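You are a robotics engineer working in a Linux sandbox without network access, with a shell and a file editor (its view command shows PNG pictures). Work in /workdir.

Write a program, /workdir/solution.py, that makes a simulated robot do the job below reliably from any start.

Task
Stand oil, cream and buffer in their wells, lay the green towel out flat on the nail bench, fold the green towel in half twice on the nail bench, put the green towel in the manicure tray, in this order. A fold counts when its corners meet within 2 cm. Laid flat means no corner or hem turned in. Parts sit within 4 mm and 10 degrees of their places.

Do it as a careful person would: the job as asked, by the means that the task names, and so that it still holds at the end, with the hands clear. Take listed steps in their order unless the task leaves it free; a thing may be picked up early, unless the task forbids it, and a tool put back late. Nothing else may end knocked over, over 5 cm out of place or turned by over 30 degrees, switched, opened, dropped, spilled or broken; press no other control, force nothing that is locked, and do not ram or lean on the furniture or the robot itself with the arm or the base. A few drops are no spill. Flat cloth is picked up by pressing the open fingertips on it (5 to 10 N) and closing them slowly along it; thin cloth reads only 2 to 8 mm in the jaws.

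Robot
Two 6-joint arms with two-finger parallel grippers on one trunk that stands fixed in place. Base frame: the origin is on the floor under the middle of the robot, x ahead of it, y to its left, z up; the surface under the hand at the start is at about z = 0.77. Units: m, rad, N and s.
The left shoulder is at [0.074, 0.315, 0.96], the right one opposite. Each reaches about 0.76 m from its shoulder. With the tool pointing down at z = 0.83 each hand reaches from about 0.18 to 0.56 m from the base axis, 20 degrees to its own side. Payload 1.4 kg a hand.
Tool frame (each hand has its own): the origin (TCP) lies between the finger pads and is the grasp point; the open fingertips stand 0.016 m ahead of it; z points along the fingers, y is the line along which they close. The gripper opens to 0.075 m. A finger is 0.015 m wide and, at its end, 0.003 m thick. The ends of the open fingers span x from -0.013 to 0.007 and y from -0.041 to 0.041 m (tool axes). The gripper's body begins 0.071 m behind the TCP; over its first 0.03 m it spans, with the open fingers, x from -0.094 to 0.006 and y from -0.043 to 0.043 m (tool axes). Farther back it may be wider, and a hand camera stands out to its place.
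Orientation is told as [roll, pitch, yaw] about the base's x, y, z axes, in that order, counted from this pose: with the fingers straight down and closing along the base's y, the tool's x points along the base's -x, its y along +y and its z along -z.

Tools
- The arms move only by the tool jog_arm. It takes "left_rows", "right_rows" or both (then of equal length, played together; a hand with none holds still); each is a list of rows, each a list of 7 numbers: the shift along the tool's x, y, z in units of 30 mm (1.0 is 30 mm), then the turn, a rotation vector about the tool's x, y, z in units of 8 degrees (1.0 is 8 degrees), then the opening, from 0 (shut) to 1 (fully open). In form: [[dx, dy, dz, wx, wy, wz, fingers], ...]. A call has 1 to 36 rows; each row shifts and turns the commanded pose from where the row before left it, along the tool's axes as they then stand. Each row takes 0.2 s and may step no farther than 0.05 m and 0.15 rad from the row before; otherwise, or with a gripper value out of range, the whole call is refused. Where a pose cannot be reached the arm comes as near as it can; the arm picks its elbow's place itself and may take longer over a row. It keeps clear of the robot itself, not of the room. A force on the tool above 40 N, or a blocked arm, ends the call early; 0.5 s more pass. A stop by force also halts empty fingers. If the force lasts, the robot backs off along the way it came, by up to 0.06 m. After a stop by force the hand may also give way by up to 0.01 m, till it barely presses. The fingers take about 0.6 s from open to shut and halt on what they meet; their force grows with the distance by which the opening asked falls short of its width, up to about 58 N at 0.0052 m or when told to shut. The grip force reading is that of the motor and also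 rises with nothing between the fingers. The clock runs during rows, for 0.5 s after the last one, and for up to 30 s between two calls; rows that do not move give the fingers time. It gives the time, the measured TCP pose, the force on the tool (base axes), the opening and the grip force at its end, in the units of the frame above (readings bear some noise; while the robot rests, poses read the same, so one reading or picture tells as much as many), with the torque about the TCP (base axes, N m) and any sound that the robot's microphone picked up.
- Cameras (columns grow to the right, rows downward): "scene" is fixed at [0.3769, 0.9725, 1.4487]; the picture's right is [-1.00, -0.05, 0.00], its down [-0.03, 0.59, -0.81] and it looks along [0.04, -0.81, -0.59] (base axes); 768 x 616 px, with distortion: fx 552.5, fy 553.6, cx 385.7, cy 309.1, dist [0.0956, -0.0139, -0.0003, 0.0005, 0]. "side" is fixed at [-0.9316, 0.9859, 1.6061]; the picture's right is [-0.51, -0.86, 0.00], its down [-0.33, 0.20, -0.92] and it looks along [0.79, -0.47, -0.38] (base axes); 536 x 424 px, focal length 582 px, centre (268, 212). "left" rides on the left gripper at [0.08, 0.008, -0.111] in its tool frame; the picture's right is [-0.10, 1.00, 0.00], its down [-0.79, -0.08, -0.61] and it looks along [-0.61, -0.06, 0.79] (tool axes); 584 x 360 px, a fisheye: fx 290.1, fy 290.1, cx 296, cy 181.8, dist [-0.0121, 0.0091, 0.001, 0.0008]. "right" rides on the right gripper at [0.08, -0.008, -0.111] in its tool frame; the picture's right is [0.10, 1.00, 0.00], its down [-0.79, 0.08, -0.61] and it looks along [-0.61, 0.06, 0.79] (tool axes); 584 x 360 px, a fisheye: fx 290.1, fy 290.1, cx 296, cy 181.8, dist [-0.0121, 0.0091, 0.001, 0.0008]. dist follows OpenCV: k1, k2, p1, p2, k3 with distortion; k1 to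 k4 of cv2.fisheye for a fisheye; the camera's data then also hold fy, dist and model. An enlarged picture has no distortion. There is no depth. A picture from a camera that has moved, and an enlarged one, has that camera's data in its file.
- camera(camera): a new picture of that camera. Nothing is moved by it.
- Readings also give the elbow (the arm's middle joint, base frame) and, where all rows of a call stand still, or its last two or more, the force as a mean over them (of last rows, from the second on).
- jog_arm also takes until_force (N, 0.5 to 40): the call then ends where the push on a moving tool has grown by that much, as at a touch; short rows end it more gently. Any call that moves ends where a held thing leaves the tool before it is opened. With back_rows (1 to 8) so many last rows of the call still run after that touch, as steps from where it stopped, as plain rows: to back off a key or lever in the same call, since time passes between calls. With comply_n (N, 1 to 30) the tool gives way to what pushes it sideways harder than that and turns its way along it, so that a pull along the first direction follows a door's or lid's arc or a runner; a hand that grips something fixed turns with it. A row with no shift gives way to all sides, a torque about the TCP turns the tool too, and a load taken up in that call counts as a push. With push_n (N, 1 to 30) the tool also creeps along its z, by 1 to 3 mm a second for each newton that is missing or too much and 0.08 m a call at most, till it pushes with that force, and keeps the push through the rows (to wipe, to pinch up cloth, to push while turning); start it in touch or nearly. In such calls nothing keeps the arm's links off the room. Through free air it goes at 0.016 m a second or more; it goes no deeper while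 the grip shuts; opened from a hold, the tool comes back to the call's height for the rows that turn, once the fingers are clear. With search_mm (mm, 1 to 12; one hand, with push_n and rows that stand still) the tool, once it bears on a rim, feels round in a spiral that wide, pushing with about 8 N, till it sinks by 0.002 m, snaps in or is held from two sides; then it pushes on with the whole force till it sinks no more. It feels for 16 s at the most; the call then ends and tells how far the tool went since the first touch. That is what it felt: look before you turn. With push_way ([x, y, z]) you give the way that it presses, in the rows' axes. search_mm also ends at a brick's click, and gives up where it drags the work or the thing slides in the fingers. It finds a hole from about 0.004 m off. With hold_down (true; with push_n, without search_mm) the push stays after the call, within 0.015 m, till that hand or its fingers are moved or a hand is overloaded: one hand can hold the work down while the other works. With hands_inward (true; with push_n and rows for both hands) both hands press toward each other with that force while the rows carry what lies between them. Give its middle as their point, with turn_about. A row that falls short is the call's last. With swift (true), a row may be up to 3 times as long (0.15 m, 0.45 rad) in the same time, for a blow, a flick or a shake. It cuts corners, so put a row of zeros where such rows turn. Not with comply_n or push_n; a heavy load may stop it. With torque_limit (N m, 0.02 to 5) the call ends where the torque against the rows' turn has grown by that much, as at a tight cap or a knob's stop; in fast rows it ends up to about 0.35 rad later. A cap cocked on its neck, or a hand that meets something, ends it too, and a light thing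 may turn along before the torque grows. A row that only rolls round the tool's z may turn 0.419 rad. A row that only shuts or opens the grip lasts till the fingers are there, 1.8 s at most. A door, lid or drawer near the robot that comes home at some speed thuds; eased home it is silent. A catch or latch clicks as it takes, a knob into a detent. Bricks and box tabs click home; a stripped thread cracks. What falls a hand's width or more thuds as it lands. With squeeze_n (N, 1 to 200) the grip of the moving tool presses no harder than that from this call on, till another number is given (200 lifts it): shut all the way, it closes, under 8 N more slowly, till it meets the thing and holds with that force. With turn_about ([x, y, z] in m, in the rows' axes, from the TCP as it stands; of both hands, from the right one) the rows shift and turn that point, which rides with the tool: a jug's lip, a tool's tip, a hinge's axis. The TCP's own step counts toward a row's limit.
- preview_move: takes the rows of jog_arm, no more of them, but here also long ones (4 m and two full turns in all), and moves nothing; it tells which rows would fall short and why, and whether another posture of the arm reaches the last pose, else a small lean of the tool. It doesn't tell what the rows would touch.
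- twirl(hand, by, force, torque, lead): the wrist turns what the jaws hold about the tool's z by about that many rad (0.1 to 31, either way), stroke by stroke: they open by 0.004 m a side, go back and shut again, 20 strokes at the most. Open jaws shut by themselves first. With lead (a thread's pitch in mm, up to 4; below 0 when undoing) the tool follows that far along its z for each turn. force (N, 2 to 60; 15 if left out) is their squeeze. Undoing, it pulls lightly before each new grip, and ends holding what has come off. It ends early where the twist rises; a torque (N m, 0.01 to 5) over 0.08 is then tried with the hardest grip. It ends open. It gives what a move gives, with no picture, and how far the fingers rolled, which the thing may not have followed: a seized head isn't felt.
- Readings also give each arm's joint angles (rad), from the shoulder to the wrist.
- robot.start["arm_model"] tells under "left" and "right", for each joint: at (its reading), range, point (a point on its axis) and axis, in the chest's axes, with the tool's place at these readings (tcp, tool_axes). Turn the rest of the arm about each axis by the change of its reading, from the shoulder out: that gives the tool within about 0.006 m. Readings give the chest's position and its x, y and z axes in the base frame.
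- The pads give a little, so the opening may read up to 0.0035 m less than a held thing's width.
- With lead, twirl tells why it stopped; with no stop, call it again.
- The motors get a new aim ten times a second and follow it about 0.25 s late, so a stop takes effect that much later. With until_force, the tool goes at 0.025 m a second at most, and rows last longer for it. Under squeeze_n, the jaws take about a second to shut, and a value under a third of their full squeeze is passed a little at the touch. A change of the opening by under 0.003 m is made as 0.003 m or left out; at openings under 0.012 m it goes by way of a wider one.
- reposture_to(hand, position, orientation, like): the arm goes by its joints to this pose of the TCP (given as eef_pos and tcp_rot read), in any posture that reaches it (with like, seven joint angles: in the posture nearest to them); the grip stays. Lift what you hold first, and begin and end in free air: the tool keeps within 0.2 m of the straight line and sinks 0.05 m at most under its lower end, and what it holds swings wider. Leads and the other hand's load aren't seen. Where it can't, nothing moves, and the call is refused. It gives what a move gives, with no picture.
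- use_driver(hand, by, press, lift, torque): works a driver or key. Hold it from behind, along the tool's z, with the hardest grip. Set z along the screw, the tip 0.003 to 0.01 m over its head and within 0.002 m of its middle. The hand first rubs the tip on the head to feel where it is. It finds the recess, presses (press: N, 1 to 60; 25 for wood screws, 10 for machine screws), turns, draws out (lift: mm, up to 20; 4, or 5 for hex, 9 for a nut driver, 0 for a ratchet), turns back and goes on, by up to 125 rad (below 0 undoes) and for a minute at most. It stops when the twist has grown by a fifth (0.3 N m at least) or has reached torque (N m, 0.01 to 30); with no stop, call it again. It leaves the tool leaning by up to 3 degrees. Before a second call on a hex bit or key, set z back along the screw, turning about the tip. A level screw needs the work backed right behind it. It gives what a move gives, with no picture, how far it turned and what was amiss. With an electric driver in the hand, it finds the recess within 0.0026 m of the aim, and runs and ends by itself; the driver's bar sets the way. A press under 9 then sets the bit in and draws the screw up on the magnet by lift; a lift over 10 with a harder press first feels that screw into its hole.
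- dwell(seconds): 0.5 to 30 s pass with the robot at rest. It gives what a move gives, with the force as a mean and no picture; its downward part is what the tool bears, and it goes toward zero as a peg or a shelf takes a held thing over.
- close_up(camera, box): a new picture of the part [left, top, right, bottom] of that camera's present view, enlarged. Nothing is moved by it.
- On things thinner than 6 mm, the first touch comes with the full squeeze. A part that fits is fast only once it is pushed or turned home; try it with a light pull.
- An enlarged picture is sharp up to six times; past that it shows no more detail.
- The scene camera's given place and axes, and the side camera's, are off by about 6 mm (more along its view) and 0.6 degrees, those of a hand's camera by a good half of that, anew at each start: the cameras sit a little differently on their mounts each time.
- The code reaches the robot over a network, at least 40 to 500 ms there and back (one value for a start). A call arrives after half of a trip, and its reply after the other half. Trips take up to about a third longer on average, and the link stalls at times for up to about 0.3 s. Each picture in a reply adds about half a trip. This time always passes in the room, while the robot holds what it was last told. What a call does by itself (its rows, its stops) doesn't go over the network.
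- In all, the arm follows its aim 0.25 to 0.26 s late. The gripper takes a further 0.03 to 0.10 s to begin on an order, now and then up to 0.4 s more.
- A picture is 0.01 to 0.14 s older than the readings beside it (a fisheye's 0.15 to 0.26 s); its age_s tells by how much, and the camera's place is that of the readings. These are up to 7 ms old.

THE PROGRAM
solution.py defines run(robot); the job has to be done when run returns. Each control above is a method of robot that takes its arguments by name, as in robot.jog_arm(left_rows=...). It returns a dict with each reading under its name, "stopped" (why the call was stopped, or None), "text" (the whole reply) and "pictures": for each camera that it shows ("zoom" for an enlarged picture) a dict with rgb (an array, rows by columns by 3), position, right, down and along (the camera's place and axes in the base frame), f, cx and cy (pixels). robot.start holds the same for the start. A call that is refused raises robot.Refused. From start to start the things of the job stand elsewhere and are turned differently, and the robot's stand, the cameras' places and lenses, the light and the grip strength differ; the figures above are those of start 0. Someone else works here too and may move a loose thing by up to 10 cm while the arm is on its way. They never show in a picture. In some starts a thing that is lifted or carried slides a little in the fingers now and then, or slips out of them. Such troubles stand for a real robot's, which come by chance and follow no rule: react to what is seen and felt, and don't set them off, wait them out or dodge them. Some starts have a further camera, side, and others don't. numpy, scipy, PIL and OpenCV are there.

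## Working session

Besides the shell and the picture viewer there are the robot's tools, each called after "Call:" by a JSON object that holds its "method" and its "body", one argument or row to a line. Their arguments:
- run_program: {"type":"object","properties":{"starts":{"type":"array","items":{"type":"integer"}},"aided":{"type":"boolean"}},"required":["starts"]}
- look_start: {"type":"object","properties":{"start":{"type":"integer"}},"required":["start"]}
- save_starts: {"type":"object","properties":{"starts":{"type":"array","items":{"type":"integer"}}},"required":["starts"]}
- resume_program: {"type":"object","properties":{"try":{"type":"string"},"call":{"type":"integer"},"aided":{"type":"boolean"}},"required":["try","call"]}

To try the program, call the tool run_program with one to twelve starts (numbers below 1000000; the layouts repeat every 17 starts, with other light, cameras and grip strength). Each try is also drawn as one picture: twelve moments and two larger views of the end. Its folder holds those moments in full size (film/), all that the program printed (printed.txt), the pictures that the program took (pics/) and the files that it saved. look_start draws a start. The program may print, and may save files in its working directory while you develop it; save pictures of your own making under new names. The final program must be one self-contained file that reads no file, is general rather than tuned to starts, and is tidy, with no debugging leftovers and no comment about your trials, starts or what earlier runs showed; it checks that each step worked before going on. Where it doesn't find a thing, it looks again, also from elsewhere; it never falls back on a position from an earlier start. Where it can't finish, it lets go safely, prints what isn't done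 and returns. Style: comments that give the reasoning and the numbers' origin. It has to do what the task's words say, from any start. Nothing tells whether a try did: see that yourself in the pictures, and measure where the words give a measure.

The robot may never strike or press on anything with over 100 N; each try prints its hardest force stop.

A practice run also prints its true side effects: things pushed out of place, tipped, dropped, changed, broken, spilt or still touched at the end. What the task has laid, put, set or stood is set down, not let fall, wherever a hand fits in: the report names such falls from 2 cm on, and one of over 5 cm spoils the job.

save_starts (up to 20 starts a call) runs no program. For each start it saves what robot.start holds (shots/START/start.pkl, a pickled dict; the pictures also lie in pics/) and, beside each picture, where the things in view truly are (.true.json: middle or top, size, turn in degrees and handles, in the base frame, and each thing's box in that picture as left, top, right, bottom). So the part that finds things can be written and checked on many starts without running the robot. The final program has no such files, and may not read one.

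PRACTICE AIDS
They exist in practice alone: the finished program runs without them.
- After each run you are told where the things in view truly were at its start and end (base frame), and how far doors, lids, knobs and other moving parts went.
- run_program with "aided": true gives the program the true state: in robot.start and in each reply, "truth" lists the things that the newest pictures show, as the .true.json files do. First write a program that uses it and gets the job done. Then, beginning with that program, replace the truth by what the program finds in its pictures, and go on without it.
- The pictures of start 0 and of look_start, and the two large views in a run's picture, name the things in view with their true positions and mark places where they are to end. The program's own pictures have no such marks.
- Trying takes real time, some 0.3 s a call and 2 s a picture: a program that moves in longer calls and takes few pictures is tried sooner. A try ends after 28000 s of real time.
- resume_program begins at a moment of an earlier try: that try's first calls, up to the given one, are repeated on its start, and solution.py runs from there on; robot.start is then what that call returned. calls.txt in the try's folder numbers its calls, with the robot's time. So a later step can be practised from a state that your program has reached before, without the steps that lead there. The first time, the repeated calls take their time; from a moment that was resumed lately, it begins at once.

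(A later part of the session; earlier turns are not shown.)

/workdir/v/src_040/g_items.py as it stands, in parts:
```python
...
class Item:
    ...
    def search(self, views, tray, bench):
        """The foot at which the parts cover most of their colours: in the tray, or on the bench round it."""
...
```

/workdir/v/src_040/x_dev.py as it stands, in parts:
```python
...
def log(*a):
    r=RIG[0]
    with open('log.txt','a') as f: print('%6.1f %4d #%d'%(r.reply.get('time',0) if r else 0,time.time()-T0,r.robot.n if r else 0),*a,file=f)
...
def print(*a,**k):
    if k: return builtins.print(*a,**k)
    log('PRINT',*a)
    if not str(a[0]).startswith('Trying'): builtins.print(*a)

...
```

```bash
cd /workdir && for s in 73 77; do echo "=== $s"; awk '/checkpoint stood/{f=1} f' runs/041_start$s/log.txt | grep -v -E ' (press|shut) ' | cut -c1-210 | sed -e 's/np.float64//g' -e 's/array//g' | head -95; done
```

```text
=== 73
 253.7  663 #177 checkpoint stood
 262.6  691 #183 inspect [[435, -280, 3], [282, -324, 1], [322, -296, 58], [530, -411, 31]] open 0.22 top 0.856
 262.6  691 #183 near hem 104.5 area 0.26
 270.4  707 #186  corner right [ 298.2 -280.5] true off 28.4 pinch off [ 33. -15.]
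 280.2  766 #192  took [('right', (8.0))] [[439, -281, 3], [281, -324, 2], [358, -300, 54], [530, -411, 31]] open 0.21 top 0.842
 286.4  791 #193  hung 0.14 7.7 [[479, 94, 167], [445, 173, 376], [450, 105, 494], [496, 149, 152]] open 0.10 top 1.264
 297.6  863 #198  dragged overhang 0.0 [[410, -133, 18], [377, -266, 37], [433, -379, 41], [429, -58, 3]] open 0.33 top 0.822
 297.6  863 #198  length 313.2
 301.9  899 #201  corner left [429.8 -61.5] true off 7.1 pinch off [ -1. -33.]
 311.5  966 #207  took [('left', (8.8))] [[422, -132, 8], [370, -249, 30], [440, -354, 40], [436, -103, 10]] open 0.30 top 0.826
 315.7  993 #208  hangs 228.5 [[233, 89, 137], [203, -47, 227], [267, -138, 316], [248, 104, 269]] open 0.23 top 1.087
 319.9 1014 #209  laid out [[434, 98, 5], [508, -45, 38], [597, -143, 52], [564, 112, 3]] open 0.35 top 0.822
 326.4 1057 #212 stopped: stopped in row 10 (right hand): the arm was blocked; the commanded pose is now the measured one
 326.4 1057 #212 PRINT Trying again, as an arm was stopped on its way
 337.0 1110 #216 stopped: ['row 2 (row 2: joint 3, 4 at its end (1 is at the shoulder); short by 0.03 m and 0.035 rad)']
 337.0 1110 #216 PRINT Trying again, as an arm was stopped on its way
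 337.8 1112 #217 stopped: ['row 1 (row 1: joint 3, 4 at its end (1 is at the shoulder); short by 0.035 m and 0.052 rad)']
 337.8 1112 #217 PRINT Trying again, as an arm was stopped on its way
 338.7 1114 #218 stopped: ['row 1 (row 1: joint 3, 4 at its end (1 is at the shoulder); short by 0.036 m and 0.052 rad)']
 338.7 1114 #218 PRINT Trying again, as an arm was stopped on its way
 339.5 1115 #219 stopped: ['row 1 (row 1: joint 3, 4 at its end (1 is at the shoulder); short by 0.035 m and 0.052 rad)']
 339.5 1115 #219 PRINT Trying again, as an arm was stopped on its way
 340.3 1117 #220 stopped: ['row 1 (row 1: joint 3, 4 at its end (1 is at the shoulder); short by 0.035 m and 0.052 rad)']
 340.3 1117 #220 PRINT Trying again, as an arm was stopped on its way
 341.1 1118 #221 stopped: ['row 1 (row 1: joint 3, 4 at its end (1 is at the shoulder); short by 0.036 m and 0.052 rad)']
 341.1 1118 #221 PRINT Trying again, as an arm was stopped on its way
 341.9 1120 #222 stopped: ['row 1 (row 1: joint 3, 4 at its end (1 is at the shoulder); short by 0.036 m and 0.052 rad)']
 341.9 1120 #222 PRINT Trying again, as an arm was stopped on its way
 342.7 1122 #223 stopped: ['row 1 (row 1: joint 3, 4 at its end (1 is at the shoulder); short by 0.034 m and 0.052 rad)']
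 342.7 1122 #223 PRINT Trying again, as an arm was stopped on its way
 343.5 1123 #224 stopped: ['row 1 (row 1: joint 3, 4 at its end (1 is at the shoulder); short by 0.035 m and 0.052 rad)']
 343.5 1123 #224 PRINT Trying again, as an arm was stopped on its way
 344.3 1125 #225 stopped: ['row 1 (row 1: joint 3, 4 at its end (1 is at the shoulder); short by 0.036 m and 0.052 rad)']
 344.3 1125 #225 PRINT Trying again, as an arm was stopped on its way
 345.2 1128 #226 stopped: ['row 1 (row 1: joint 3, 4 at its end (1 is at the shoulder); short by 0.036 m and 0.052 rad)']
 345.2 1128 #226 PRINT Trying again, as an arm was stopped on its way
 346.0 1129 #227 stopped: ['row 1 (row 1: joint 3, 4 at its end (1 is at the shoulder); short by 0.035 m and 0.052 rad)']
 346.0 1129 #227 PRINT Trying again, as an arm was stopped on its way
 346.8 1131 #228 stopped: ['row 1 (row 1: joint 3, 4 at its end (1 is at the shoulder); short by 0.034 m and 0.052 rad)']
 346.8 1131 #228 PRINT Trying again, as an arm was stopped on its way
 347.6 1133 #229 stopped: ['row 1 (row 1: joint 3, 4 at its end (1 is at the shoulder); short by 0.036 m and 0.052 rad)']
 347.6 1133 #229 PRINT Trying again, as an arm was stopped on its way
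 348.4 1135 #230 stopped: ['row 1 (row 1: joint 3, 4 at its end (1 is at the shoulder); short by 0.035 m and 0.052 rad)']
 348.4 1135 #230 PRINT Trying again, as an arm was stopped on its way
 349.2 1137 #231 stopped: ['row 1 (row 1: joint 3, 4 at its end (1 is at the shoulder); short by 0.035 m and 0.052 rad)']
 349.2 1137 #231 PRINT Trying again, as an arm was stopped on its way
 350.0 1138 #232 stopped: ['row 1 (row 1: joint 3, 4 at its end (1 is at the shoulder); short by 0.036 m and 0.052 rad)']
 350.0 1138 #232 PRINT Trying again, as an arm was stopped on its way
 350.9 1140 #233 stopped: ['row 1 (row 1: joint 3, 4 at its end (1 is at the shoulder); short by 0.034 m and 0.052 rad)']
 350.9 1140 #233 PRINT Trying again, as an arm was stopped on its way
 351.8 1142 #234 stopped: ['row 1 (row 1: joint 3, 4 at its end (1 is at the shoulder); short by 0.035 m and 0.052 rad)']
 351.8 1142 #234 PRINT Trying again, as an arm was stopped on its way
 352.6 1143 #235 stopped: ['row 1 (row 1: joint 3, 4 at its end (1 is at the shoulder); short by 0.034 m and 0.052 rad)']
 352.6 1143 #235 PRINT Trying again, as an arm was stopped on its way
 353.4 1145 #236 stopped: ['row 1 (row 1: joint 3, 4 at its end (1 is at the shoulder); short by 0.034 m and 0.052 rad)']
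 353.4 1145 #236 PRINT Trying again, as an arm was stopped on its way
 354.1 1147 #237 stopped: ['row 1 (row 1: joint 3, 4 at its end (1 is at the shoulder); short by 0.036 m and 0.052 rad)']
 354.1 1147 #237 PRINT Trying again, as an arm was stopped on its way
 354.9 1148 #238 stopped: ['row 1 (row 1: joint 3, 4 at its end (1 is at the shoulder); short by 0.035 m and 0.052 rad)']
 354.9 1148 #238 PRINT Trying again, as an arm was stopped on its way
 354.9 1148 #238 PRINT Stopped: the towel does not come to lie flat
 360.4 1158 #239 PRINT Not done: the towel laid out flat; the towel folded twice; the towel put in the tray
 360.4 1158 #239 end
=== 77
 230.1  603 #153 checkpoint stood
 237.5  627 #159 inspect [[459, -314, 3], [349, -413, 3], [362, -389, 51], [588, -393, 48]] open 0.22 top 0.847
 237.5  627 #159 near hem 128.7 area 0.27
 245.1  639 #162  corner right [ 384.  -464.5] true off 62.1 pinch off [17. 28.]
 254.8  684 #168  took [('right', (2.5))] [[457, -313, 3], [349, -413, 2], [378, -401, 48], [589, -397, 46]] open 0.23 top 0.834
 260.8  705 #169  hung 0.14 1.9 [[539, 42, 69], [592, -10, 384], [480, -10, 403], [560, 22, 88]] open 0.11 top 1.278
 272.4  756 #174  dragged overhang 0.0 [[533, -64, 12], [541, -393, 2], [396, -429, 4], [622, -97, 15]] open 0.45 top 0.803
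 272.4  756 #174  length 423.3
 276.2  776 #177  corner left [542.3 -76.5] true off 15.9 pinch off [-16. -26.]
 285.0  809 #182  took [('left', (5.0))] [[524, -100, 35], [542, -388, 2], [393, -417, 5], [646, -108, 11]] open 0.43 top 0.833
 289.3  825 #183  hangs 351.3 [[293, 46, 291], [349, -271, 171], [296, -273, 197], [335, 49, 70]] open 0.19 top 1.081
 293.3  851 #184  laid out [[621, 54, 31], [585, -257, 20], [549, -254, 18], [465, 50, 9]] open 0.37 top 0.825
 301.0  899 #190  swap left False
 301.0  899 #190  swap right False
 308.8  932 #198 inspect [[715, 83, 4], [592, -257, 22], [556, -254, 20], [467, 49, 10]] open 0.42 top 0.812
 308.8  932 #198 near hem 332.1 area 0.47
 317.7  952 #201  corner right [471.3  68.4] true off 19.7 pinch off [ 30. -11.]
 326.7  986 #206  took [('right', (4.0))] [[716, 84, 3], [591, -252, 23], [556, -249, 22], [492, 57, 34]] open 0.40 top 0.824
 331.3 1006 #207  hung 0.14 4.0 [[556, -23, 295], [480, 4, 19], [484, 3, 92], [490, 41, 469]] open 0.13 top 1.260
 343.0 1062 #212  dragged overhang 0.0 [[575, -326, 7], [431, -80, 4], [453, -171, 3], [443, -470, 27]] open 0.49 top 0.823
 343.0 1062 #212  length 401.8
 348.5 1100 #215  corner left [435.8 -85.5] true off 7.2 pinch off [ -1. -33.]
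 356.2 1145 #219  took [('left', (4.3))] [[575, -325, 7], [442, -128, 16], [463, -171, 3], [449, -444, 24]] open 0.44 top 0.827
 360.2 1172 #220  hangs 322.2 [[377, -166, 132], [295, 46, 274], [304, -22, 68], [297, -251, 291]] open 0.32 top 1.091
 364.5 1202 #221  laid out [[519, -159, 3], [615, 64, 7], [442, -1, 3], [627, -256, 26]] open 0.44 top 0.825
 372.1 1246 #227   hem? [447.2  -2.6] 349.9 turn 0.34
 372.1 1246 #227  swap left True
 375.2 1264 #229  corner left [447.5  -1.5] true off 4.6 pinch off [ 16. -28.]
 384.0 1298 #234  took [('left', (3.7))] [[521, -158, 3], [613, 77, 18], [472, -50, 12], [628, -258, 20]] open 0.41 top 0.813
 388.3 1318 #235  hangs 294.7 [[320, -361, 104], [364, 35, 54], [302, 24, 275], [304, -238, 298]] open 0.27 top 1.096
 392.5 1335 #236  laid out [[460, -331, 3], [501, -1, 3], [627, 39, 20], [631, -241, 31]] open 0.70 top 0.825
 404.5 1373 #244 inspect [[458, -330, 3], [502, -1, 3], [642, 78, 10], [595, -324, 22]] open 0.73 top 0.792
 404.5 1373 #244 near hem 340.8 area 0.78
 411.9 1388 #247  corner right [ 459.  -326.5] true off 3.4 pinch off [19. 28.]
 420.6 1409 #252  took [('right', (3.7))] [[481, -294, 15], [503, -2, 3], [641, 79, 10], [587, -326, 22]] open 0.71 top 0.802
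 426.8 1431 #253  hung 0.14 3.4 [[528, 11, 475], [562, -31, 112], [547, 55, 30], [558, 68, 296]] open 0.11 top 1.278
 438.5 1491 #258  dragged overhang 0.0 [[490, -485, 18], [545, -203, 3], [548, -49, 3], [501, -445, 3]] open 0.40 top 0.802
 438.5 1491 #258  length 429.9
 443.8 1517 #261  corner left [550.5 -54. ] true off 5.7 pinch off [-15. -27.]
 452.9 1566 #266  took [('left', (2.5))] [[506, -456, 18], [545, -203, 3], [540, -90, 29], [499, -442, 2]] open 0.38 top 0.812
 456.6 1585 #267 stopped: stopped in row 12 (left hand): the held thing left the tool; the commanded pose is now the measured one
 456.6 1585 #267 PRINT Trying again, as the towel slipped from the fingers
 492.4 1699 #277 inspect [[561, -253, 32], [510, -138, 3], [414, 1, 3], [535, -336, 3]] open 0.43 top 0.823
 492.4 1699 #277 near hem 285.9 area 0.45
 500.4 1711 #280  corner right [412.5   3. ] true off 2.6 pinch off [ -2. -34.]
 509.3 1735 #285  took [('right', (4.0))] [[557, -248, 33], [508, -131, 3], [413, -41, 20], [537, -335, 3]] open 0.40 top 0.827
 514.5 1755 #286  hung 0.14 3.7 [[511, -35, 31], [498, -52, 243], [518, 28, 458], [545, -44, 118]] open 0.09 top 1.257
 526.2 1806 #291  dragged overhang 0.0 [[515, -78, 3], [489, -373, 2], [482, -472, 14], [586, -157, 3]] open 0.51 top 0.813
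 526.2 1806 #291  length 405.5
 530.2 1827 #294  corner left [544.4 -79.7] true off 29.1 pinch off [-12. -23.]
 540.4 1885 #300  took [('left', (2.9))] [[546, -80, 5], [489, -371, 3], [491, -440, 15], [587, -164, 3]] open 0.48 top 0.829
 545.0 1909 #301  hangs 330.0 [[241, 71, 160], [321, -317, 73], [315, -283, 285], [335, 25, 181]] open 0.30 top 1.075
 548.9 1928 #302 stopped: ["row 16 (row 16: the arm can't take that pose from this posture; short by 0.011 m and 0.017 rad)"]
 550.2 1935 #303  laid out [[519, 104, 12], [418, -300, 4], [646, -288, 6], [626, 27, 3]] open 0.81 top 0.797
 558.2 1963 #309   notch [703.5   5.7] own 0.047 other 0.052
 558.2 1963 #309  swap left False
 558.2 1963 #309  swap right False
 571.3 2002 #317 inspect [[516, 104, 9], [423, -303, 4], [691, -344, 17], [624, 27, 3]] open 0.86 top 0.797
 571.3 2002 #317 flat? [417.6 281.3 393.2 193. ] [33.9 11.  15.  69.1] area 0.924
 571.3 2002 #317 near hem 415.3 area 0.92
 580.0 2014 #320  corner right [ 423.5 -298.5] true off 4.4 pinch off [28. 20.]
 589.7 2045 #326  took [('right', (4.6))] [[513, 103, 6], [462, -276, 12], [688, -344, 17], [623, 27, 3]] open 0.84 top 0.805
 596.5 2078 #327  hung 0.14 4.5 [[520, -40, 99], [529, 15, 469], [442, -28, 316], [533, 37, 37]] open 0.13 top 1.279
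 607.9 2122 #332  dragged overhang 0.0 [[482, -248, 3], [488, -490, 7], [541, -404, 3], [561, -57, 3]] open 0.58 top 0.810
 607.9 2122 #332  length 426.6
 613.0 2142 #335  corner left [562.5 -64.5] true off 7.8 pinch off [-21. -23.]
 623.2 2186 #341  took [('left', (4.3))] [[484, -242, 3], [494, -462, 13], [543, -404, 3], [560, -91, 25]] open 0.55 top 0.821
 628.0 2214 #342  hangs 350.7 [[276, -18, 70], [319, -299, 281], [433, -265, 97], [302, 51, 266]] open 0.43 top 1.079
 632.1 2234 #343  laid out [[442, 11, 6], [651, -292, 20], [554, -268, 3], [651, 45, 42]] open 0.50 top 0.839
 640.1 2270 #349   hem? [486.3  20.4] 346.7 turn 0.37
 640.1 2270 #349  swap left True
 643.4 2290 #351  corner left [486.5  19.5] true off 6.4 pinch off [ 12. -30.]
 653.5 2336 #357  took [('left', (4.3))] [[512, -40, 33], [662, -295, 25], [563, -267, 3], [728, 75, 3]] open 0.50 top 0.828
 657.5 2356 #358  hangs 297.1 [[306, 14, 284], [317, -276, 283], [451, -282, 108], [377, 66, 59]] open 0.34 top 1.082
 662.0 2377 #359  laid out [[629, 27, 19], [647, -280, 24], [473, -331, 5], [445, 82, 3]] open 0.72 top 0.821
 674.1 2422 #367 inspect [[622, 66, 9], [620, -319, 9], [473, -331, 5], [444, 82, 3]] open 0.74 top 0.798
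 674.1 2422 #367 near hem 408.8 area 0.81
 678.8 2433 #369  hem left true off 3.7 pinch [ 28.8 -28.7] moved [-2.2  1.5]
 678.8 2439 #370  hem right true off 4.7 pinch [23.1 32.2] moved [9.  0.4]
 699.9 2509 #376  took [('left', (4.0)), ('right', (4.3))] [[602, 81, 9], [605, -322, 9], [496, -329, 6], [471, 74, 15]] open 0.65 top 0.818
 699.9 2509 #376  lays i free False
 704.0 2531 #377  hangs in 349.6 [63, 63] [[712, 81, 8], [724, -321, 17], [694, -326, 206], [702, 82, 199]] open 0.17 top 1.003
 708.4 2555 #378  down [([449.9,  46.8, 793.8]), ([ 447.6, -293. ,  779.1])] [[658, 97, 3], [665, -318, 10], [426, -324, 3], [414, 92, 3]] open 0.91 top 0.795
 717.0 2581 #386 inspect [[658, 97, 3], [665, -318, 10], [398, -320, 5], [386, 84, 3]] open 0.98 top 0.783
 717.0 2581 #386 flat? [404.7 268.9 411.9 264.4] [11.   5.7 13.6 13.9] area 1.041
 717.0 2581 #386 checkpoint flat0
 724.1 2597 #388  true 0.3 272.3
 724.1 2597 #388  free [([650.9,  95.9]), ([385.7,  80.9])]
 724.1 2597 #388  centre left [-5.7 -0.1] inset 33.6 width 274.1
 724.1 2599 #389  true -8.2 267.0
 724.1 2599 #389  free [([ 403.4, -319.4]), ([ 675., -307.])]
 724.1 2599 #389  centre right [3.3 0.1] inset 34.4 width 268.8
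 735.2 2634 #395  took [('left', (4.0)), ('right', (4.0))] [[646, 90, 3], [644, -320, 9], [420, -322, 4], [418, 93, 3]] open 0.86 top 0.811
 738.2 2647 #396  hangs [(3.6), (4.0)] [([583.8,  27.6, 939.8]), ([ 583.3, -308.5,  933.1])] [31, 10] [[597, 65, 53], [593, -348, 61], [580, -335, 22], [587, 75, 42]] open 0.12 top
 741.8 2664 #397  down [([406.4,  31.9, 781.8]), ([ 403.3, -305.7,  783.7])] [[531, 59, 9], [499, -352, 13], [527, -341, 3], [528, 75, 3]] open 0.50 top 0.796
```

```bash
cd /workdir && cat > sl.py <<'E'
import sys,re
for d in sys.argv[1:]:
    print('=====',d); on=False
    for l in open('runs/%s/log.txt'%d):
        if 'checkpoint stood' in l: on=True
        t=l.split(None,3); 
        if len(t)<4: continue
        m=re.sub(r'np.float64|array','',t[3]).strip(); m=re.sub(r' top [0-9.]+','',m); m=re.sub(r'\s+',' ',m).replace(', ',',')
        if not on:
            if m.startswith(('PRINT','stopped','TROUB')): print(t[0],m[:120])
            continue
        if m.startswith(('press','shut','free','true','centre','hem ','hung','length','tray','look','lined','open ','lifted','way in','start','goal','fold [','took','hangs','down','corner','dragged','beyond','survey','notch [7','mid','released')): continue
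        print(t[0],t[2],m[:190])
E
python3 sl.py 041_start77 | tail -22; python3 sl.py 041_start84 041_start79
```

```text
674.1 #367 near hem 408.8 area 0.81
699.9 #376 lays i free False
717.0 #386 inspect [[658,97,3],[665,-318,10],[398,-320,5],[386,84,3]] open 0.98
717.0 #386 flat? [404.7 268.9 411.9 264.4] [11. 5.7 13.6 13.9] area 1.041
717.0 #386 checkpoint flat0
758.4 #404 folded once [425.9 145.5] fill 0.93 pairs 03:[2,-16,5] 12:[-28,-12,9] [[541,53,8],[499,-353,12],[527,-341,3],[539,69,3]] open 0.52
758.4 #404 notch [(7.9),(19.2)]
758.4 #404 PRINT Trying again,as the corners of the first fold do not meet
762.1 #410 inspect [[541,53,8],[499,-353,12],[527,-341,3],[539,69,3]] open 0.52
762.1 #410 near hem 411.8 area 0.54
796.0 #423 PRINT Trying again,as no corner trails within the left hand's reach
809.5 #432 inspect [[544,-115,3],[567,-492,3],[586,-443,3],[501,-116,3]] open 0.53
809.5 #432 near hem 431.3 area 0.55
867.7 #457 laid out [[632,-269,12],[699,35,97],[648,29,70],[431,-213,3]] open 0.53
875.8 #463 swap left False
875.8 #463 hem? [ 441.3 -217.7] 324.0 turn 0.28
875.8 #463 swap right True
881.5 #467 PRINT Trying again,as the left hand finds no pinch there
890.7 #476 inspect [[680,-334,3],[781,17,3],[684,91,3],[434,-215,3]] open 0.64
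890.7 #476 PRINT Stopped: the towel does not come to lie flat
896.0 #477 PRINT Not done: the towel laid out flat; the towel folded twice; the towel put in the tray
896.0 #477 end
===== 041_start84
65.7 stopped: stopped in row 5 (left hand): the held thing left the tool; the commanded pose is now the measured one
68.9 PRINT Trying again,as the oil is not in the fingers
237.9 stopped: ["row 1 (row 1: the arm can't take that pose from this posture; short by 0.0 m and 0.052 rad)"]
341.5 #247 checkpoint stood
349.8 #253 inspect [[506,-324,3],[362,-369,3],[379,-344,38],[568,-451,64]] open 0.21
349.8 #253 near hem 99.6 area 0.27
390.8 #269 PRINT Trying again,as no corner trails within the left hand's reach
400.7 #278 inspect [[419,-182,3],[578,-450,3],[483,-547,9],[541,-149,30]] open 0.48
400.7 #278 near hem 372.5 area 0.55
458.0 #302 laid out [[565,-208,25],[425,26,20],[621,35,23],[580,-216,3]] open 0.57
465.8 #308 swap left False
465.8 #308 swap right False
468.0 #309 stopped: stopped in row 2 (right hand): the force on the tool passed its limit at 40 N (the readings are from after the stop); the commanded pose is now the measured one
474.3 #317 inspect [[583,-203,26],[425,18,19],[646,82,29],[597,-217,3]] open 0.58
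474.3 #317 near hem 282.1 area 0.62
510.6 #331 PRINT Trying again,as no corner trails within the left hand's reach
520.0 #340 inspect [[488,-100,9],[476,-465,8],[495,-298,18],[590,-95,9]] open 0.54
520.0 #340 near hem 416.7 area 0.58
550.0 #349 lays o free False
557.3 #351 laid out [[645,37,38],[617,-323,12],[636,-147,18],[495,56,3]] open 0.40
566.1 #359 inspect [[679,30,3],[618,-320,13],[640,-147,12],[496,55,3]] open 0.44
566.1 #359 near hem 417.2 area 0.46
600.7 #374 PRINT Trying again,as no corner trails within the left hand's reach
609.5 #383 inspect [[617,-290,3],[606,-85,7],[415,-206,3],[489,-468,35]] open 0.56
609.5 #383 near hem 364.1 area 0.61
636.6 #393 lays i free False
654.2 #403 inspect [[673,-320,3],[626,93,3],[437,10,3],[403,-342,3]] open 0.88
654.2 #403 flat? [382.7 263.8 415.7 220.8] [59.2 5.5 16.9 22.6] area 0.928
654.2 #403 near hem 398.1 area 0.93
681.5 #413 lays io free False
688.1 #415 laid out [[416,-292,6],[464,99,8],[615,34,16],[606,-323,7]] open 0.66
698.7 #423 inspect [[418,-293,6],[466,99,8],[625,66,8],[602,-318,11]] open 0.79
698.7 #423 near hem 391.5 area 0.85
717.6 #433 lays ioi free False
734.3 #443 inspect [[390,-321,6],[384,80,9],[659,89,5],[664,-328,3]] open 0.99
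734.3 #443 flat? [400. 266.5 412.8 276.1] [13.6 10.5 14.6 9.4] area 1.051
734.3 #443 checkpoint flat0
780.8 #461 folded once [437.3 146.9] fill 0.89 pairs 03:[33,13,-4] 12:[-11,19,-6] [[512,-345,3],[512,73,3],[523,54,9],[479,-358,7]] open 0.52
780.8 #461 notch [(12.5),(25.2)]
780.8 #461 PRINT Trying again,as the corners of the first fold do not meet
784.1 #467 inspect [[512,-345,3],[512,73,3],[523,54,9],[479,-358,7]] open 0.52
784.1 #467 near hem 411.6 area 0.53
849.3 #497 laid out [[620,23,14],[597,-145,21],[641,-307,3],[437,6,3]] open 0.47
856.7 #503 hem? [437.2 -2.3] 336.5 turn 0.35
856.7 #503 swap left True
874.9 #511 stopped: ["row 13 (row 13: the arm can't take that pose from this posture; short by 0.011 m and 0.017 rad)"]
876.9 #512 laid out [[445,22,3],[627,-232,3],[617,-301,3],[627,32,8]] open 0.45
889.1 #520 inspect [[446,21,4],[630,-231,3],[625,-306,4],[625,44,10]] open 0.47
889.1 #520 PRINT Stopped: the towel does not come to lie flat
894.7 #521 PRINT Not done: the towel laid out flat; the towel folded twice; the towel put in the tray
894.7 #521 end
===== 041_start79
276.8 #184 checkpoint stood
285.4 #190 inspect [[507,-266,3],[361,-286,3],[393,-260,46],[584,-415,30]] open 0.23
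285.4 #190 near hem 99.8 area 0.28
346.8 #216 laid out [[453,146,5],[614,-226,3],[589,-116,41],[618,132,11]] open 0.50
354.2 #222 swap left False
354.2 #222 swap right False
367.7 #230 inspect [[454,146,6],[611,-222,3],[575,-105,8],[628,168,4]] open 0.55
367.7 #230 near hem 337.3 area 0.60
403.3 #245 PRINT Trying again,as no corner trails within the left hand's reach
414.0 #254 inspect [[464,-416,52],[393,-97,4],[645,-21,13],[460,-181,15]] open 0.49
414.0 #254 near hem 370.4 area 0.54
472.5 #277 laid out [[439,97,3],[646,-185,32],[463,-169,5],[628,152,10]] open 0.47
480.2 #283 notch [486. -44.4] own 0.026 other 0.120
480.2 #283 swap left False
480.2 #283 swap right False
493.6 #291 inspect [[440,97,3],[629,-240,35],[438,-162,6],[640,183,3]] open 0.54
493.6 #291 near hem 255.8 area 0.60
555.1 #317 laid out [[639,154,3],[448,-148,10],[638,-202,28],[395,67,3]] open 0.51
562.9 #323 notch [478.6 -60.9] own 0.181 other 0.023
562.9 #323 hem? [399.7 61.3] 357.7 turn 0.18
562.9 #323 swap left True
584.2 #332 laid out [[469,193,26],[422,-207,10],[624,-190,28],[632,135,18]] open 0.75
591.5 #340 inspect [[474,193,26],[421,-206,9],[627,-217,8],[640,162,9]] open 0.77
591.5 #340 near hem 397.7 area 0.82
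621.0 #349 lays i free True
638.0 #359 inspect [[385,188,6],[393,-223,5],[664,-226,5],[661,188,4]] open 1.00
638.0 #359 flat? [408.8 270. 415. 274.8] [ 3.9 12.1 9.4 5.8] area 1.064
638.0 #359 checkpoint flat0
660.7 #367 stopped: stopped in row 8 (left hand): the held thing left the tool; the commanded pose is now the measured one
677.3 #378 folded once [431.4 150.6] fill 0.89 pairs 03:[-12,20,-10] 12:[10,16,-3] [[522,73,3],[506,-336,3],[496,-352,6],[534,53,13]] open 0.51
677.3 #378 notch [(20.1),(4.0)]
677.3 #378 PRINT Trying again,as the corners of the first fold do not meet
681.8 #384 inspect [[522,73,3],[506,-336,3],[496,-352,6],[534,53,13]] open 0.51
681.8 #384 near hem 413.5 area 0.54
742.9 #409 stopped: stopped in row 18 (right hand): the arm was blocked; the commanded pose is now the measured one
742.9 #409 PRINT Trying again,as a move with the towel was stopped
752.7 #418 inspect [[467,158,7],[595,-223,9],[738,-225,4],[660,165,3]] open 0.69
752.7 #418 near hem 362.3 area 0.71
810.6 #443 laid out [[650,-177,64],[420,27,3],[632,154,10],[485,-49,15]] open 0.49
817.8 #449 notch [494.7 -57.9] own 0.097 other 0.140
817.8 #449 swap left False
817.8 #449 notch [494.7 -57.9] own 0.140 other 0.097
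817.8 #449 hem? [477.8 -95.2] 284.3 turn 0.17
817.8 #449 swap right True
835.5 #461 PRINT Trying again,as the left hand finds no pinch there
845.0 #470 inspect [[637,-202,52],[437,40,3],[662,191,11],[496,-35,15]] open 0.52
845.0 #470 near hem 332.6 area 0.57
902.5 #494 laid out [[451,52,3],[673,-169,71],[527,-197,3],[628,146,12]] open 0.40
910.2 #500 notch [534. -81.9] own 0.201 other 0.020
910.2 #500 hem? [459.8 38.2] 289.2 turn 0.14
910.2 #500 swap left True
931.5 #509 laid out [[619,99,17],[677,-124,78],[536,-230,4],[440,158,4]] open 0.62
944.2 #517 inspect [[633,149,18],[659,-144,33],[536,-231,4],[440,158,4]] open 0.63
944.2 #517 PRINT Stopped: the towel does not come to lie flat
949.1 #518 PRINT Not done: the towel laid out flat; the towel folded twice; the towel put in the tray
949.1 #518 end
```

```bash
cd /workdir && python3 sl.py 041_start68 041_start83
```

```text
===== 041_start68
264.4 stopped: ["row 1 (row 1: the arm can't take that pose from this posture; short by 0.0 m and 0.052 rad)"]
272.2 #197 checkpoint stood
281.4 #203 inspect [[441,-152,3],[299,-202,3],[325,-318,3],[517,-266,72]] open 0.26
281.4 #203 near hem 160.4 area 0.32
338.8 #226 laid out [[527,153,3],[581,-15,40],[411,-146,4],[563,181,3]] open 0.39
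351.2 #232 swap left False
351.2 #232 notch [503.7 39.4] own 0.152 other 0.011
351.2 #232 hem? [ 424.3 -152.2] 348.5 turn 0.18
351.2 #232 swap right True
390.4 #253 laid out [[458,253,3],[390,-152,3],[575,-106,14],[569,178,11]] open 0.67
407.6 #261 inspect [[459,253,3],[391,-152,3],[567,-140,9],[580,215,13]] open 0.69
407.6 #261 near hem 404.1 area 0.73
427.0 #272 lays i free True
443.9 #282 inspect [[342,238,3],[335,-164,3],[604,-176,3],[616,240,3]] open 0.98
443.9 #282 flat? [402.1 0. 490.7 268.7] [ 15.3 5.3 273.9 11. ] area 1.019
443.9 #282 near hem 404.3 area 1.02
459.4 #291 lays ii free True
475.9 #301 inspect [[323,239,3],[350,-165,3],[615,-165,3],[598,253,3]] open 0.98
475.9 #301 flat? [404. 254.6 411.8 269.2] [ 5.9 12.2 20.4 9.9] area 1.018
475.9 #301 checkpoint flat0
507.3 #319 folded once [432.6 152.9] fill 0.85 pairs 03:[-18,12,0] 12:[1,14,-3] [[436,82,3],[445,-333,3],[444,-347,6],[454,70,3]] open 0.52
507.3 #319 notch [(18.1),(1.4)]
507.3 #319 PRINT Trying again,as the corners of the first fold do not meet
512.2 #325 inspect [[436,82,3],[445,-333,3],[444,-347,6],[454,70,3]] open 0.52
512.2 #325 near hem 414.8 area 0.53
568.7 #351 laid out [[610,-34,3],[421,229,4],[561,180,35],[603,-116,8]] open 0.46
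581.9 #357 swap left False
581.9 #357 swap right False
594.3 #365 inspect [[610,-28,3],[420,228,4],[585,218,4],[610,-115,9]] open 0.52
594.3 #365 near hem 381.3 area 0.53
652.3 #392 stopped: ["row 17 (row 17: the arm can't take that pose from this posture; short by 0.011 m and 0.017 rad)"]
653.4 #393 laid out [[341,148,4],[577,-112,17],[422,-85,7],[584,212,3]] open 0.54
660.9 #399 notch [449.1 -33.5] own 0.227 other 0.022
660.9 #399 hem? [347.7 143.4] 362.3 turn 0.30
660.9 #399 swap left True
681.9 #408 laid out [[574,184,15],[578,-100,21],[418,-169,6],[410,239,3]] open 0.69
690.0 #416 inspect [[565,218,9],[596,-72,7],[417,-169,6],[409,239,3]] open 0.70
690.0 #416 near hem 401.3 area 0.76
708.0 #426 lays i free True
724.6 #436 inspect [[613,243,3],[606,-172,4],[342,-165,9],[340,236,5]] open 0.98
724.6 #436 flat? [402.7 247.8 409.5 267. ] [14.4 8.3 22.8 13.2] area 1.012
724.6 #436 checkpoint flat1
757.2 #455 folded once [421. 152.1] fill 0.88 pairs 03:[-11,2,6] 12:[10,4,4] [[447,77,9],[451,-337,7],[441,-341,3],[458,75,3]] open 0.51
757.2 #455 notch [(1.6),(1.4)]
792.9 #475 folded twice [222.1 154.5] fill 0.91 pairs 01:[2,-22,7] 02:[13,-18,11] 03:[-14,-30,-11] 12:[11,4,4] 13:[-15,-8,-18] 23:[-26,-11,-22] [[453,-346,14],[452,-324,7],[440,-328,3],[467,-317,25]] o
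792.9 #475 checkpoint packet
841.2 #495 folded twice [217.1 154.7] fill 0.89 pairs 01:[18,0,3] 02:[17,9,6] 03:[20,-14,-5] 12:[-1,9,3] 13:[2,-14,-8] 23:[3,-23,-11] [[566,443,15],[548,444,12],[549,435,9],[546,458,20]] open 0.27
853.4 #500 PRINT The job is done.
853.4 #500 end
===== 041_start83
278.1 #175 checkpoint stood
285.9 #181 inspect [[372,-274,3],[220,-297,-16],[247,-303,54],[486,-413,22]] open 0.27
285.9 #181 near hem 102.9 area 0.29
325.1 #196 PRINT Trying again,as no corner trails within the left hand's reach
336.3 #205 inspect [[392,-188,3],[264,-398,8],[344,-502,16],[516,-176,4]] open 0.44
336.3 #205 near hem 306.0 area 0.48
401.9 #231 laid out [[403,-78,10],[533,-249,12],[390,-258,3],[530,62,29]] open 0.42
415.9 #237 swap left False
415.9 #237 swap right False
430.0 #245 inspect [[403,-78,10],[608,-302,32],[389,-258,3],[542,89,3]] open 0.49
430.0 #245 near hem 368.2 area 0.57
493.0 #268 laid out [[533,57,26],[489,-239,3],[542,-295,4],[335,17,22]] open 0.43
501.3 #274 notch [ 415.3 -197.3] own 0.175 other 0.037
501.3 #274 hem? [335. 13.4] 364.5 turn 0.29
501.3 #274 swap left True
523.0 #282 laid out [[392,106,21],[322,-289,4],[536,-278,8],[535,44,21]] open 0.70
531.3 #290 inspect [[392,106,21],[320,-288,4],[522,-292,6],[539,72,7]] open 0.70
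531.3 #290 near hem 398.3 area 0.76
550.1 #299 lays i free True
567.7 #309 inspect [[301,81,6],[298,-317,3],[565,-323,3],[575,89,4]] open 0.97
567.7 #309 flat? [491.8 257.7 405.4 0. ] [280.1 4.4 23.4 9.6] area 1.012
567.7 #309 near hem 397.0 area 1.01
584.9 #318 lays io free False
592.2 #320 laid out [[501,69,27],[511,-320,9],[324,-319,7],[321,93,4]] open 0.77
606.7 #328 inspect [[545,80,36],[530,-319,18],[324,-319,7],[321,93,4]] open 0.86
606.7 #328 near hem 408.0 area 0.91
623.8 #337 lays ioi free True
641.4 #347 inspect [[558,99,3],[568,-319,3],[294,-317,3],[282,89,8]] open 0.99
641.4 #347 flat? [398.4 267.4 417.8 265.9] [13.2 10.7 15.5 15. ] area 1.051
641.4 #347 checkpoint flat0
685.5 #365 folded once [422.7 145.9] fill 0.93 pairs 03:[4,-9,4] 12:[11,-6,2] [[427,56,7],[416,-353,5],[405,-347,3],[423,65,3]] open 0.52
685.5 #365 notch [(7.8),(2.7)]
724.1 #385 folded twice [213.6 144.4] fill 0.95 pairs 01:[-8,-2,19] 02:[2,-9,22] 03:[1,-10,-7] 12:[10,-7,3] 13:[9,-8,-26] 23:[-1,-1,-29] [[404,-355,25],[412,-353,6],[402,-346,3],[403,-345,32]] open 0.2
724.1 #385 checkpoint packet
760.5 #403 folded twice [216. 147.2] fill 0.94 pairs 01:[-6,-4,12] 02:[4,-12,17] 03:[0,-10,-8] 12:[10,-8,5] 13:[6,-6,-20] 23:[-4,2,-25] [[445,132,26],[451,136,14],[441,144,9],[445,142,34]] open 0.27
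774.5 #408 PRINT The job is done.
774.5 #408 end
```

```bash
cd /workdir && cat > an7.py <<'E'
import glob,re,json,numpy as np
def vec(s): return np.array([float(x) for x in re.findall(r'-?\d+\.?\d*',s)])
for d in sorted(glob.glob('runs/03[7-8]_*')+glob.glob('runs/04*')):
    L=[l.split(None,3)[3] if len(l.split(None,3))>3 else '' for l in open(d+'/log.txt')]
    sh=(1.5,3.5) if d[5:8]>='040' else (0,0)
    for i,l in enumerate(L):
        if not l.startswith('folded once'): continue
        j=max(k for k in range(i) if L[k].startswith('centre left'))
        tr=[vec(m)[0] for m in L[j-2:j+4] if m.startswith('true')]
        wd=[vec(m)[1] for m in L[j-2:j+4] if m.startswith('true')]
        pr=[vec(m.split(']')[0]) for m in L[j:i] if m.startswith('press')]; sv=[vec(m.split(']')[0]) for m in L[j:i] if m.startswith('shut')]
        ln=[m.split('lean')[1].split()[0] for m in L[j:i] if m.startswith('press')]
        gp=[vec(m.split(']')[1])[0] for m in L[j:i] if m.startswith('shut')]
        C=lambda m:np.array(json.loads(re.search(r'\[\[.*?\]\]',m).group(0)))
        T=C([m for m in L[j:i] if m.startswith('took')][0]); H=C([m for m in L[j:i] if m.startswith('hangs')][0]); F=C(l)
        for s,(nm,sg) in enumerate((('L',1),('R',-1))):
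            ix=np.argsort(T[:,1]*sg)[2:]; far,near=ix[np.argsort(-T[ix,0])]
            print(d[5:],nm,'lean',ln[s].rjust(2),'true %5.1f w %3.0f press %5.1f shut %5.1f z %4.1f gap %.1f | d_press %5.1f d_shut %5.1f | dz %4d | e %4d along %4d'%(tr[s],wd[s],pr[s][0],sv[s][0],pr[s][2],gp[s],sh[s]+pr[s][0]-tr[s],sh[s]+sv[s][0]-tr[s],H[far,2]-H[near,2],F[far,0]-F[near,0],F[far,1]-F[near,1]))
E
python3 an7.py; ls runs | cut -c1-3 | uniq -c | sort -k1 -n | tail -5; for d in runs/041*; do tail -1 $d/log.txt; done; nproc
```

```text
037_start17 L lean  0 true  -0.9 w 272 press   2.9 shut   5.7 z -1.4 gap 3.6 | d_press   3.8 d_shut   6.6 | dz    8 | e    9 along   -8
037_start17 R lean  0 true   3.8 w 267 press   0.6 shut   4.4 z -5.7 gap 3.8 | d_press  -3.2 d_shut   0.6 | dz   -1 | e   16 along   -5
037_start20 L lean 17 true   2.2 w 275 press   3.7 shut   9.0 z  6.4 gap 3.9 | d_press   1.5 d_shut   6.8 | dz   11 | e    4 along  -16
037_start20 R lean  0 true  -0.2 w 271 press   1.9 shut  11.4 z -1.5 gap 3.9 | d_press   2.1 d_shut  11.6 | dz   14 | e  -12 along  -19
037_start31 L lean  1 true  -0.3 w 274 press   3.2 shut   2.9 z  6.9 gap 4.4 | d_press   3.5 d_shut   3.2 | dz   13 | e   -6 along  -10
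037_start31 R lean  1 true  -2.2 w 274 press   1.6 shut   4.2 z -6.2 gap 4.2 | d_press   3.8 d_shut   6.4 | dz    2 | e   12 along   -9
037_start32 L lean  1 true  -0.5 w 277 press   3.0 shut   3.4 z  0.9 gap 4.0 | d_press   3.5 d_shut   3.9 | dz    7 | e    4 along  -16
037_start32 R lean  1 true  -2.7 w 267 press  -0.2 shut   4.2 z -1.0 gap 4.0 | d_press   2.5 d_shut   6.9 | dz   14 | e    2 along  -18
038_start51 L lean  0 true   2.2 w 261 press   1.7 shut   2.1 z  0.1 gap 4.0 | d_press  -0.5 d_shut  -0.1 | dz   10 | e    1 along  -13
038_start51 R lean  0 true   3.5 w 271 press   2.2 shut   2.9 z -2.3 gap 4.3 | d_press  -1.3 d_shut  -0.6 | dz    1 | e   16 along   -7
038_start52 L lean  1 true   2.2 w 277 press   3.8 shut   1.7 z  3.2 gap 4.1 | d_press   1.6 d_shut  -0.5 | dz    5 | e   10 along  -10
038_start52 R lean  1 true  -1.4 w 273 press   1.8 shut   4.7 z -2.0 gap 4.3 | d_press   3.2 d_shut   6.1 | dz    9 | e    4 along  -10
038_start57 L lean  1 true  -4.0 w 274 press   3.7 shut   4.1 z -2.7 gap 5.8 | d_press   7.7 d_shut   8.1 | dz   29 | e   -8 along    1
038_start57 R lean  0 true  -5.4 w 272 press   0.7 shut   3.6 z -1.5 gap 4.9 | d_press   6.1 d_shut   9.0 | dz   -1 | e    9 along    1
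038_start61 L lean 23 true   3.8 w 268 press   1.9 shut  11.9 z  4.7 gap 3.9 | d_press  -1.9 d_shut   8.1 | dz  -18 | e   27 along  -12
038_start61 R lean  1 true   2.3 w 275 press  -0.2 shut  10.1 z  2.1 gap 4.2 | d_press  -2.5 d_shut   7.8 | dz    6 | e    9 along  -13
038_start64 L lean  1 true  -3.0 w 269 press   2.5 shut   3.1 z -1.7 gap 4.1 | d_press   5.5 d_shut   6.1 | dz   36 | e   -7 along   -9
038_start64 R lean  0 true   0.3 w 270 press   0.9 shut   0.5 z  0.4 gap 4.2 | d_press   0.6 d_shut   0.2 | dz   14 | e   -7 along  -11
040_start52 L lean  1 true   0.5 w 277 press   2.8 shut   1.9 z  3.7 gap 4.5 | d_press   3.8 d_shut   2.9 | dz    2 | e   11 along  -16
040_start52 R lean  1 true  -2.3 w 273 press   4.3 shut   6.3 z -1.5 gap 4.0 | d_press  10.1 d_shut  12.1 | dz   21 | e  -10 along  -15
041_start68 L lean  0 true  -3.1 w 275 press  -0.3 shut   1.0 z -2.8 gap 4.4 | d_press   4.3 d_shut   5.6 | dz    2 | e   18 along  -12
041_start68 R lean  0 true  -1.3 w 265 press   2.8 shut   3.1 z -0.8 gap 3.7 | d_press   7.6 d_shut   7.9 | dz   19 | e   -1 along  -14
041_start68 L lean  0 true  -3.8 w 272 press   1.5 shut   0.2 z -2.8 gap 4.1 | d_press   6.8 d_shut   5.5 | dz   27 | e  -11 along    2
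041_start68 R lean  0 true   1.7 w 264 press   0.3 shut   2.0 z -0.6 gap 3.7 | d_press   2.1 d_shut   3.8 | dz   -3 | e   10 along    4
041_start77 L lean 17 true   0.3 w 272 press   5.0 shut   6.7 z  6.6 gap 4.0 | d_press   6.2 d_shut   7.9 | dz   11 | e    2 along  -16
041_start77 R lean  0 true  -8.2 w 267 press   1.3 shut   8.3 z  1.9 gap 4.0 | d_press  13.0 d_shut  20.0 | dz   39 | e  -28 along  -12
041_start79 L lean  0 true  -1.2 w 276 press   0.5 shut   3.9 z  3.4 gap 4.0 | d_press   3.2 d_shut   6.6 | dz    3 | e   12 along  -20
041_start79 R lean  1 true  -1.2 w 271 press   2.5 shut   6.7 z  1.7 gap 4.0 | d_press   7.2 d_shut  11.4 | dz   11 | e  -10 along  -16
041_start83 L lean  0 true   1.9 w 276 press  -0.1 shut   0.5 z  2.1 gap 3.8 | d_press  -0.5 d_shut   0.1 | dz    3 | e    4 along   -9
041_start83 R lean  1 true   2.9 w 274 press  -0.9 shut   1.8 z  1.9 gap 3.8 | d_press  -0.3 d_shut   2.4 | dz   -2 | e   11 along   -6
041_start84 L lean 12 true  -2.2 w 275 press  -4.0 shut   6.9 z  2.9 gap 4.2 | d_press  -0.3 d_shut  10.6 | dz    3 | e   11 along  -19
041_start84 R lean  0 true  -6.2 w 274 press   0.2 shut  11.1 z -3.3 gap 3.8 | d_press   9.9 d_shut  20.8 | dz   42 | e  -33 along  -13
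      6 017
      6 036
      6 041
      8 018
     12 009
 853.4 3086 #500 end
 360.4 1158 #239 end
 896.0 3248 #477 end
 949.1 3370 #518 end
 774.5 2612 #408 end
 894.7 3160 #521 end
2
```

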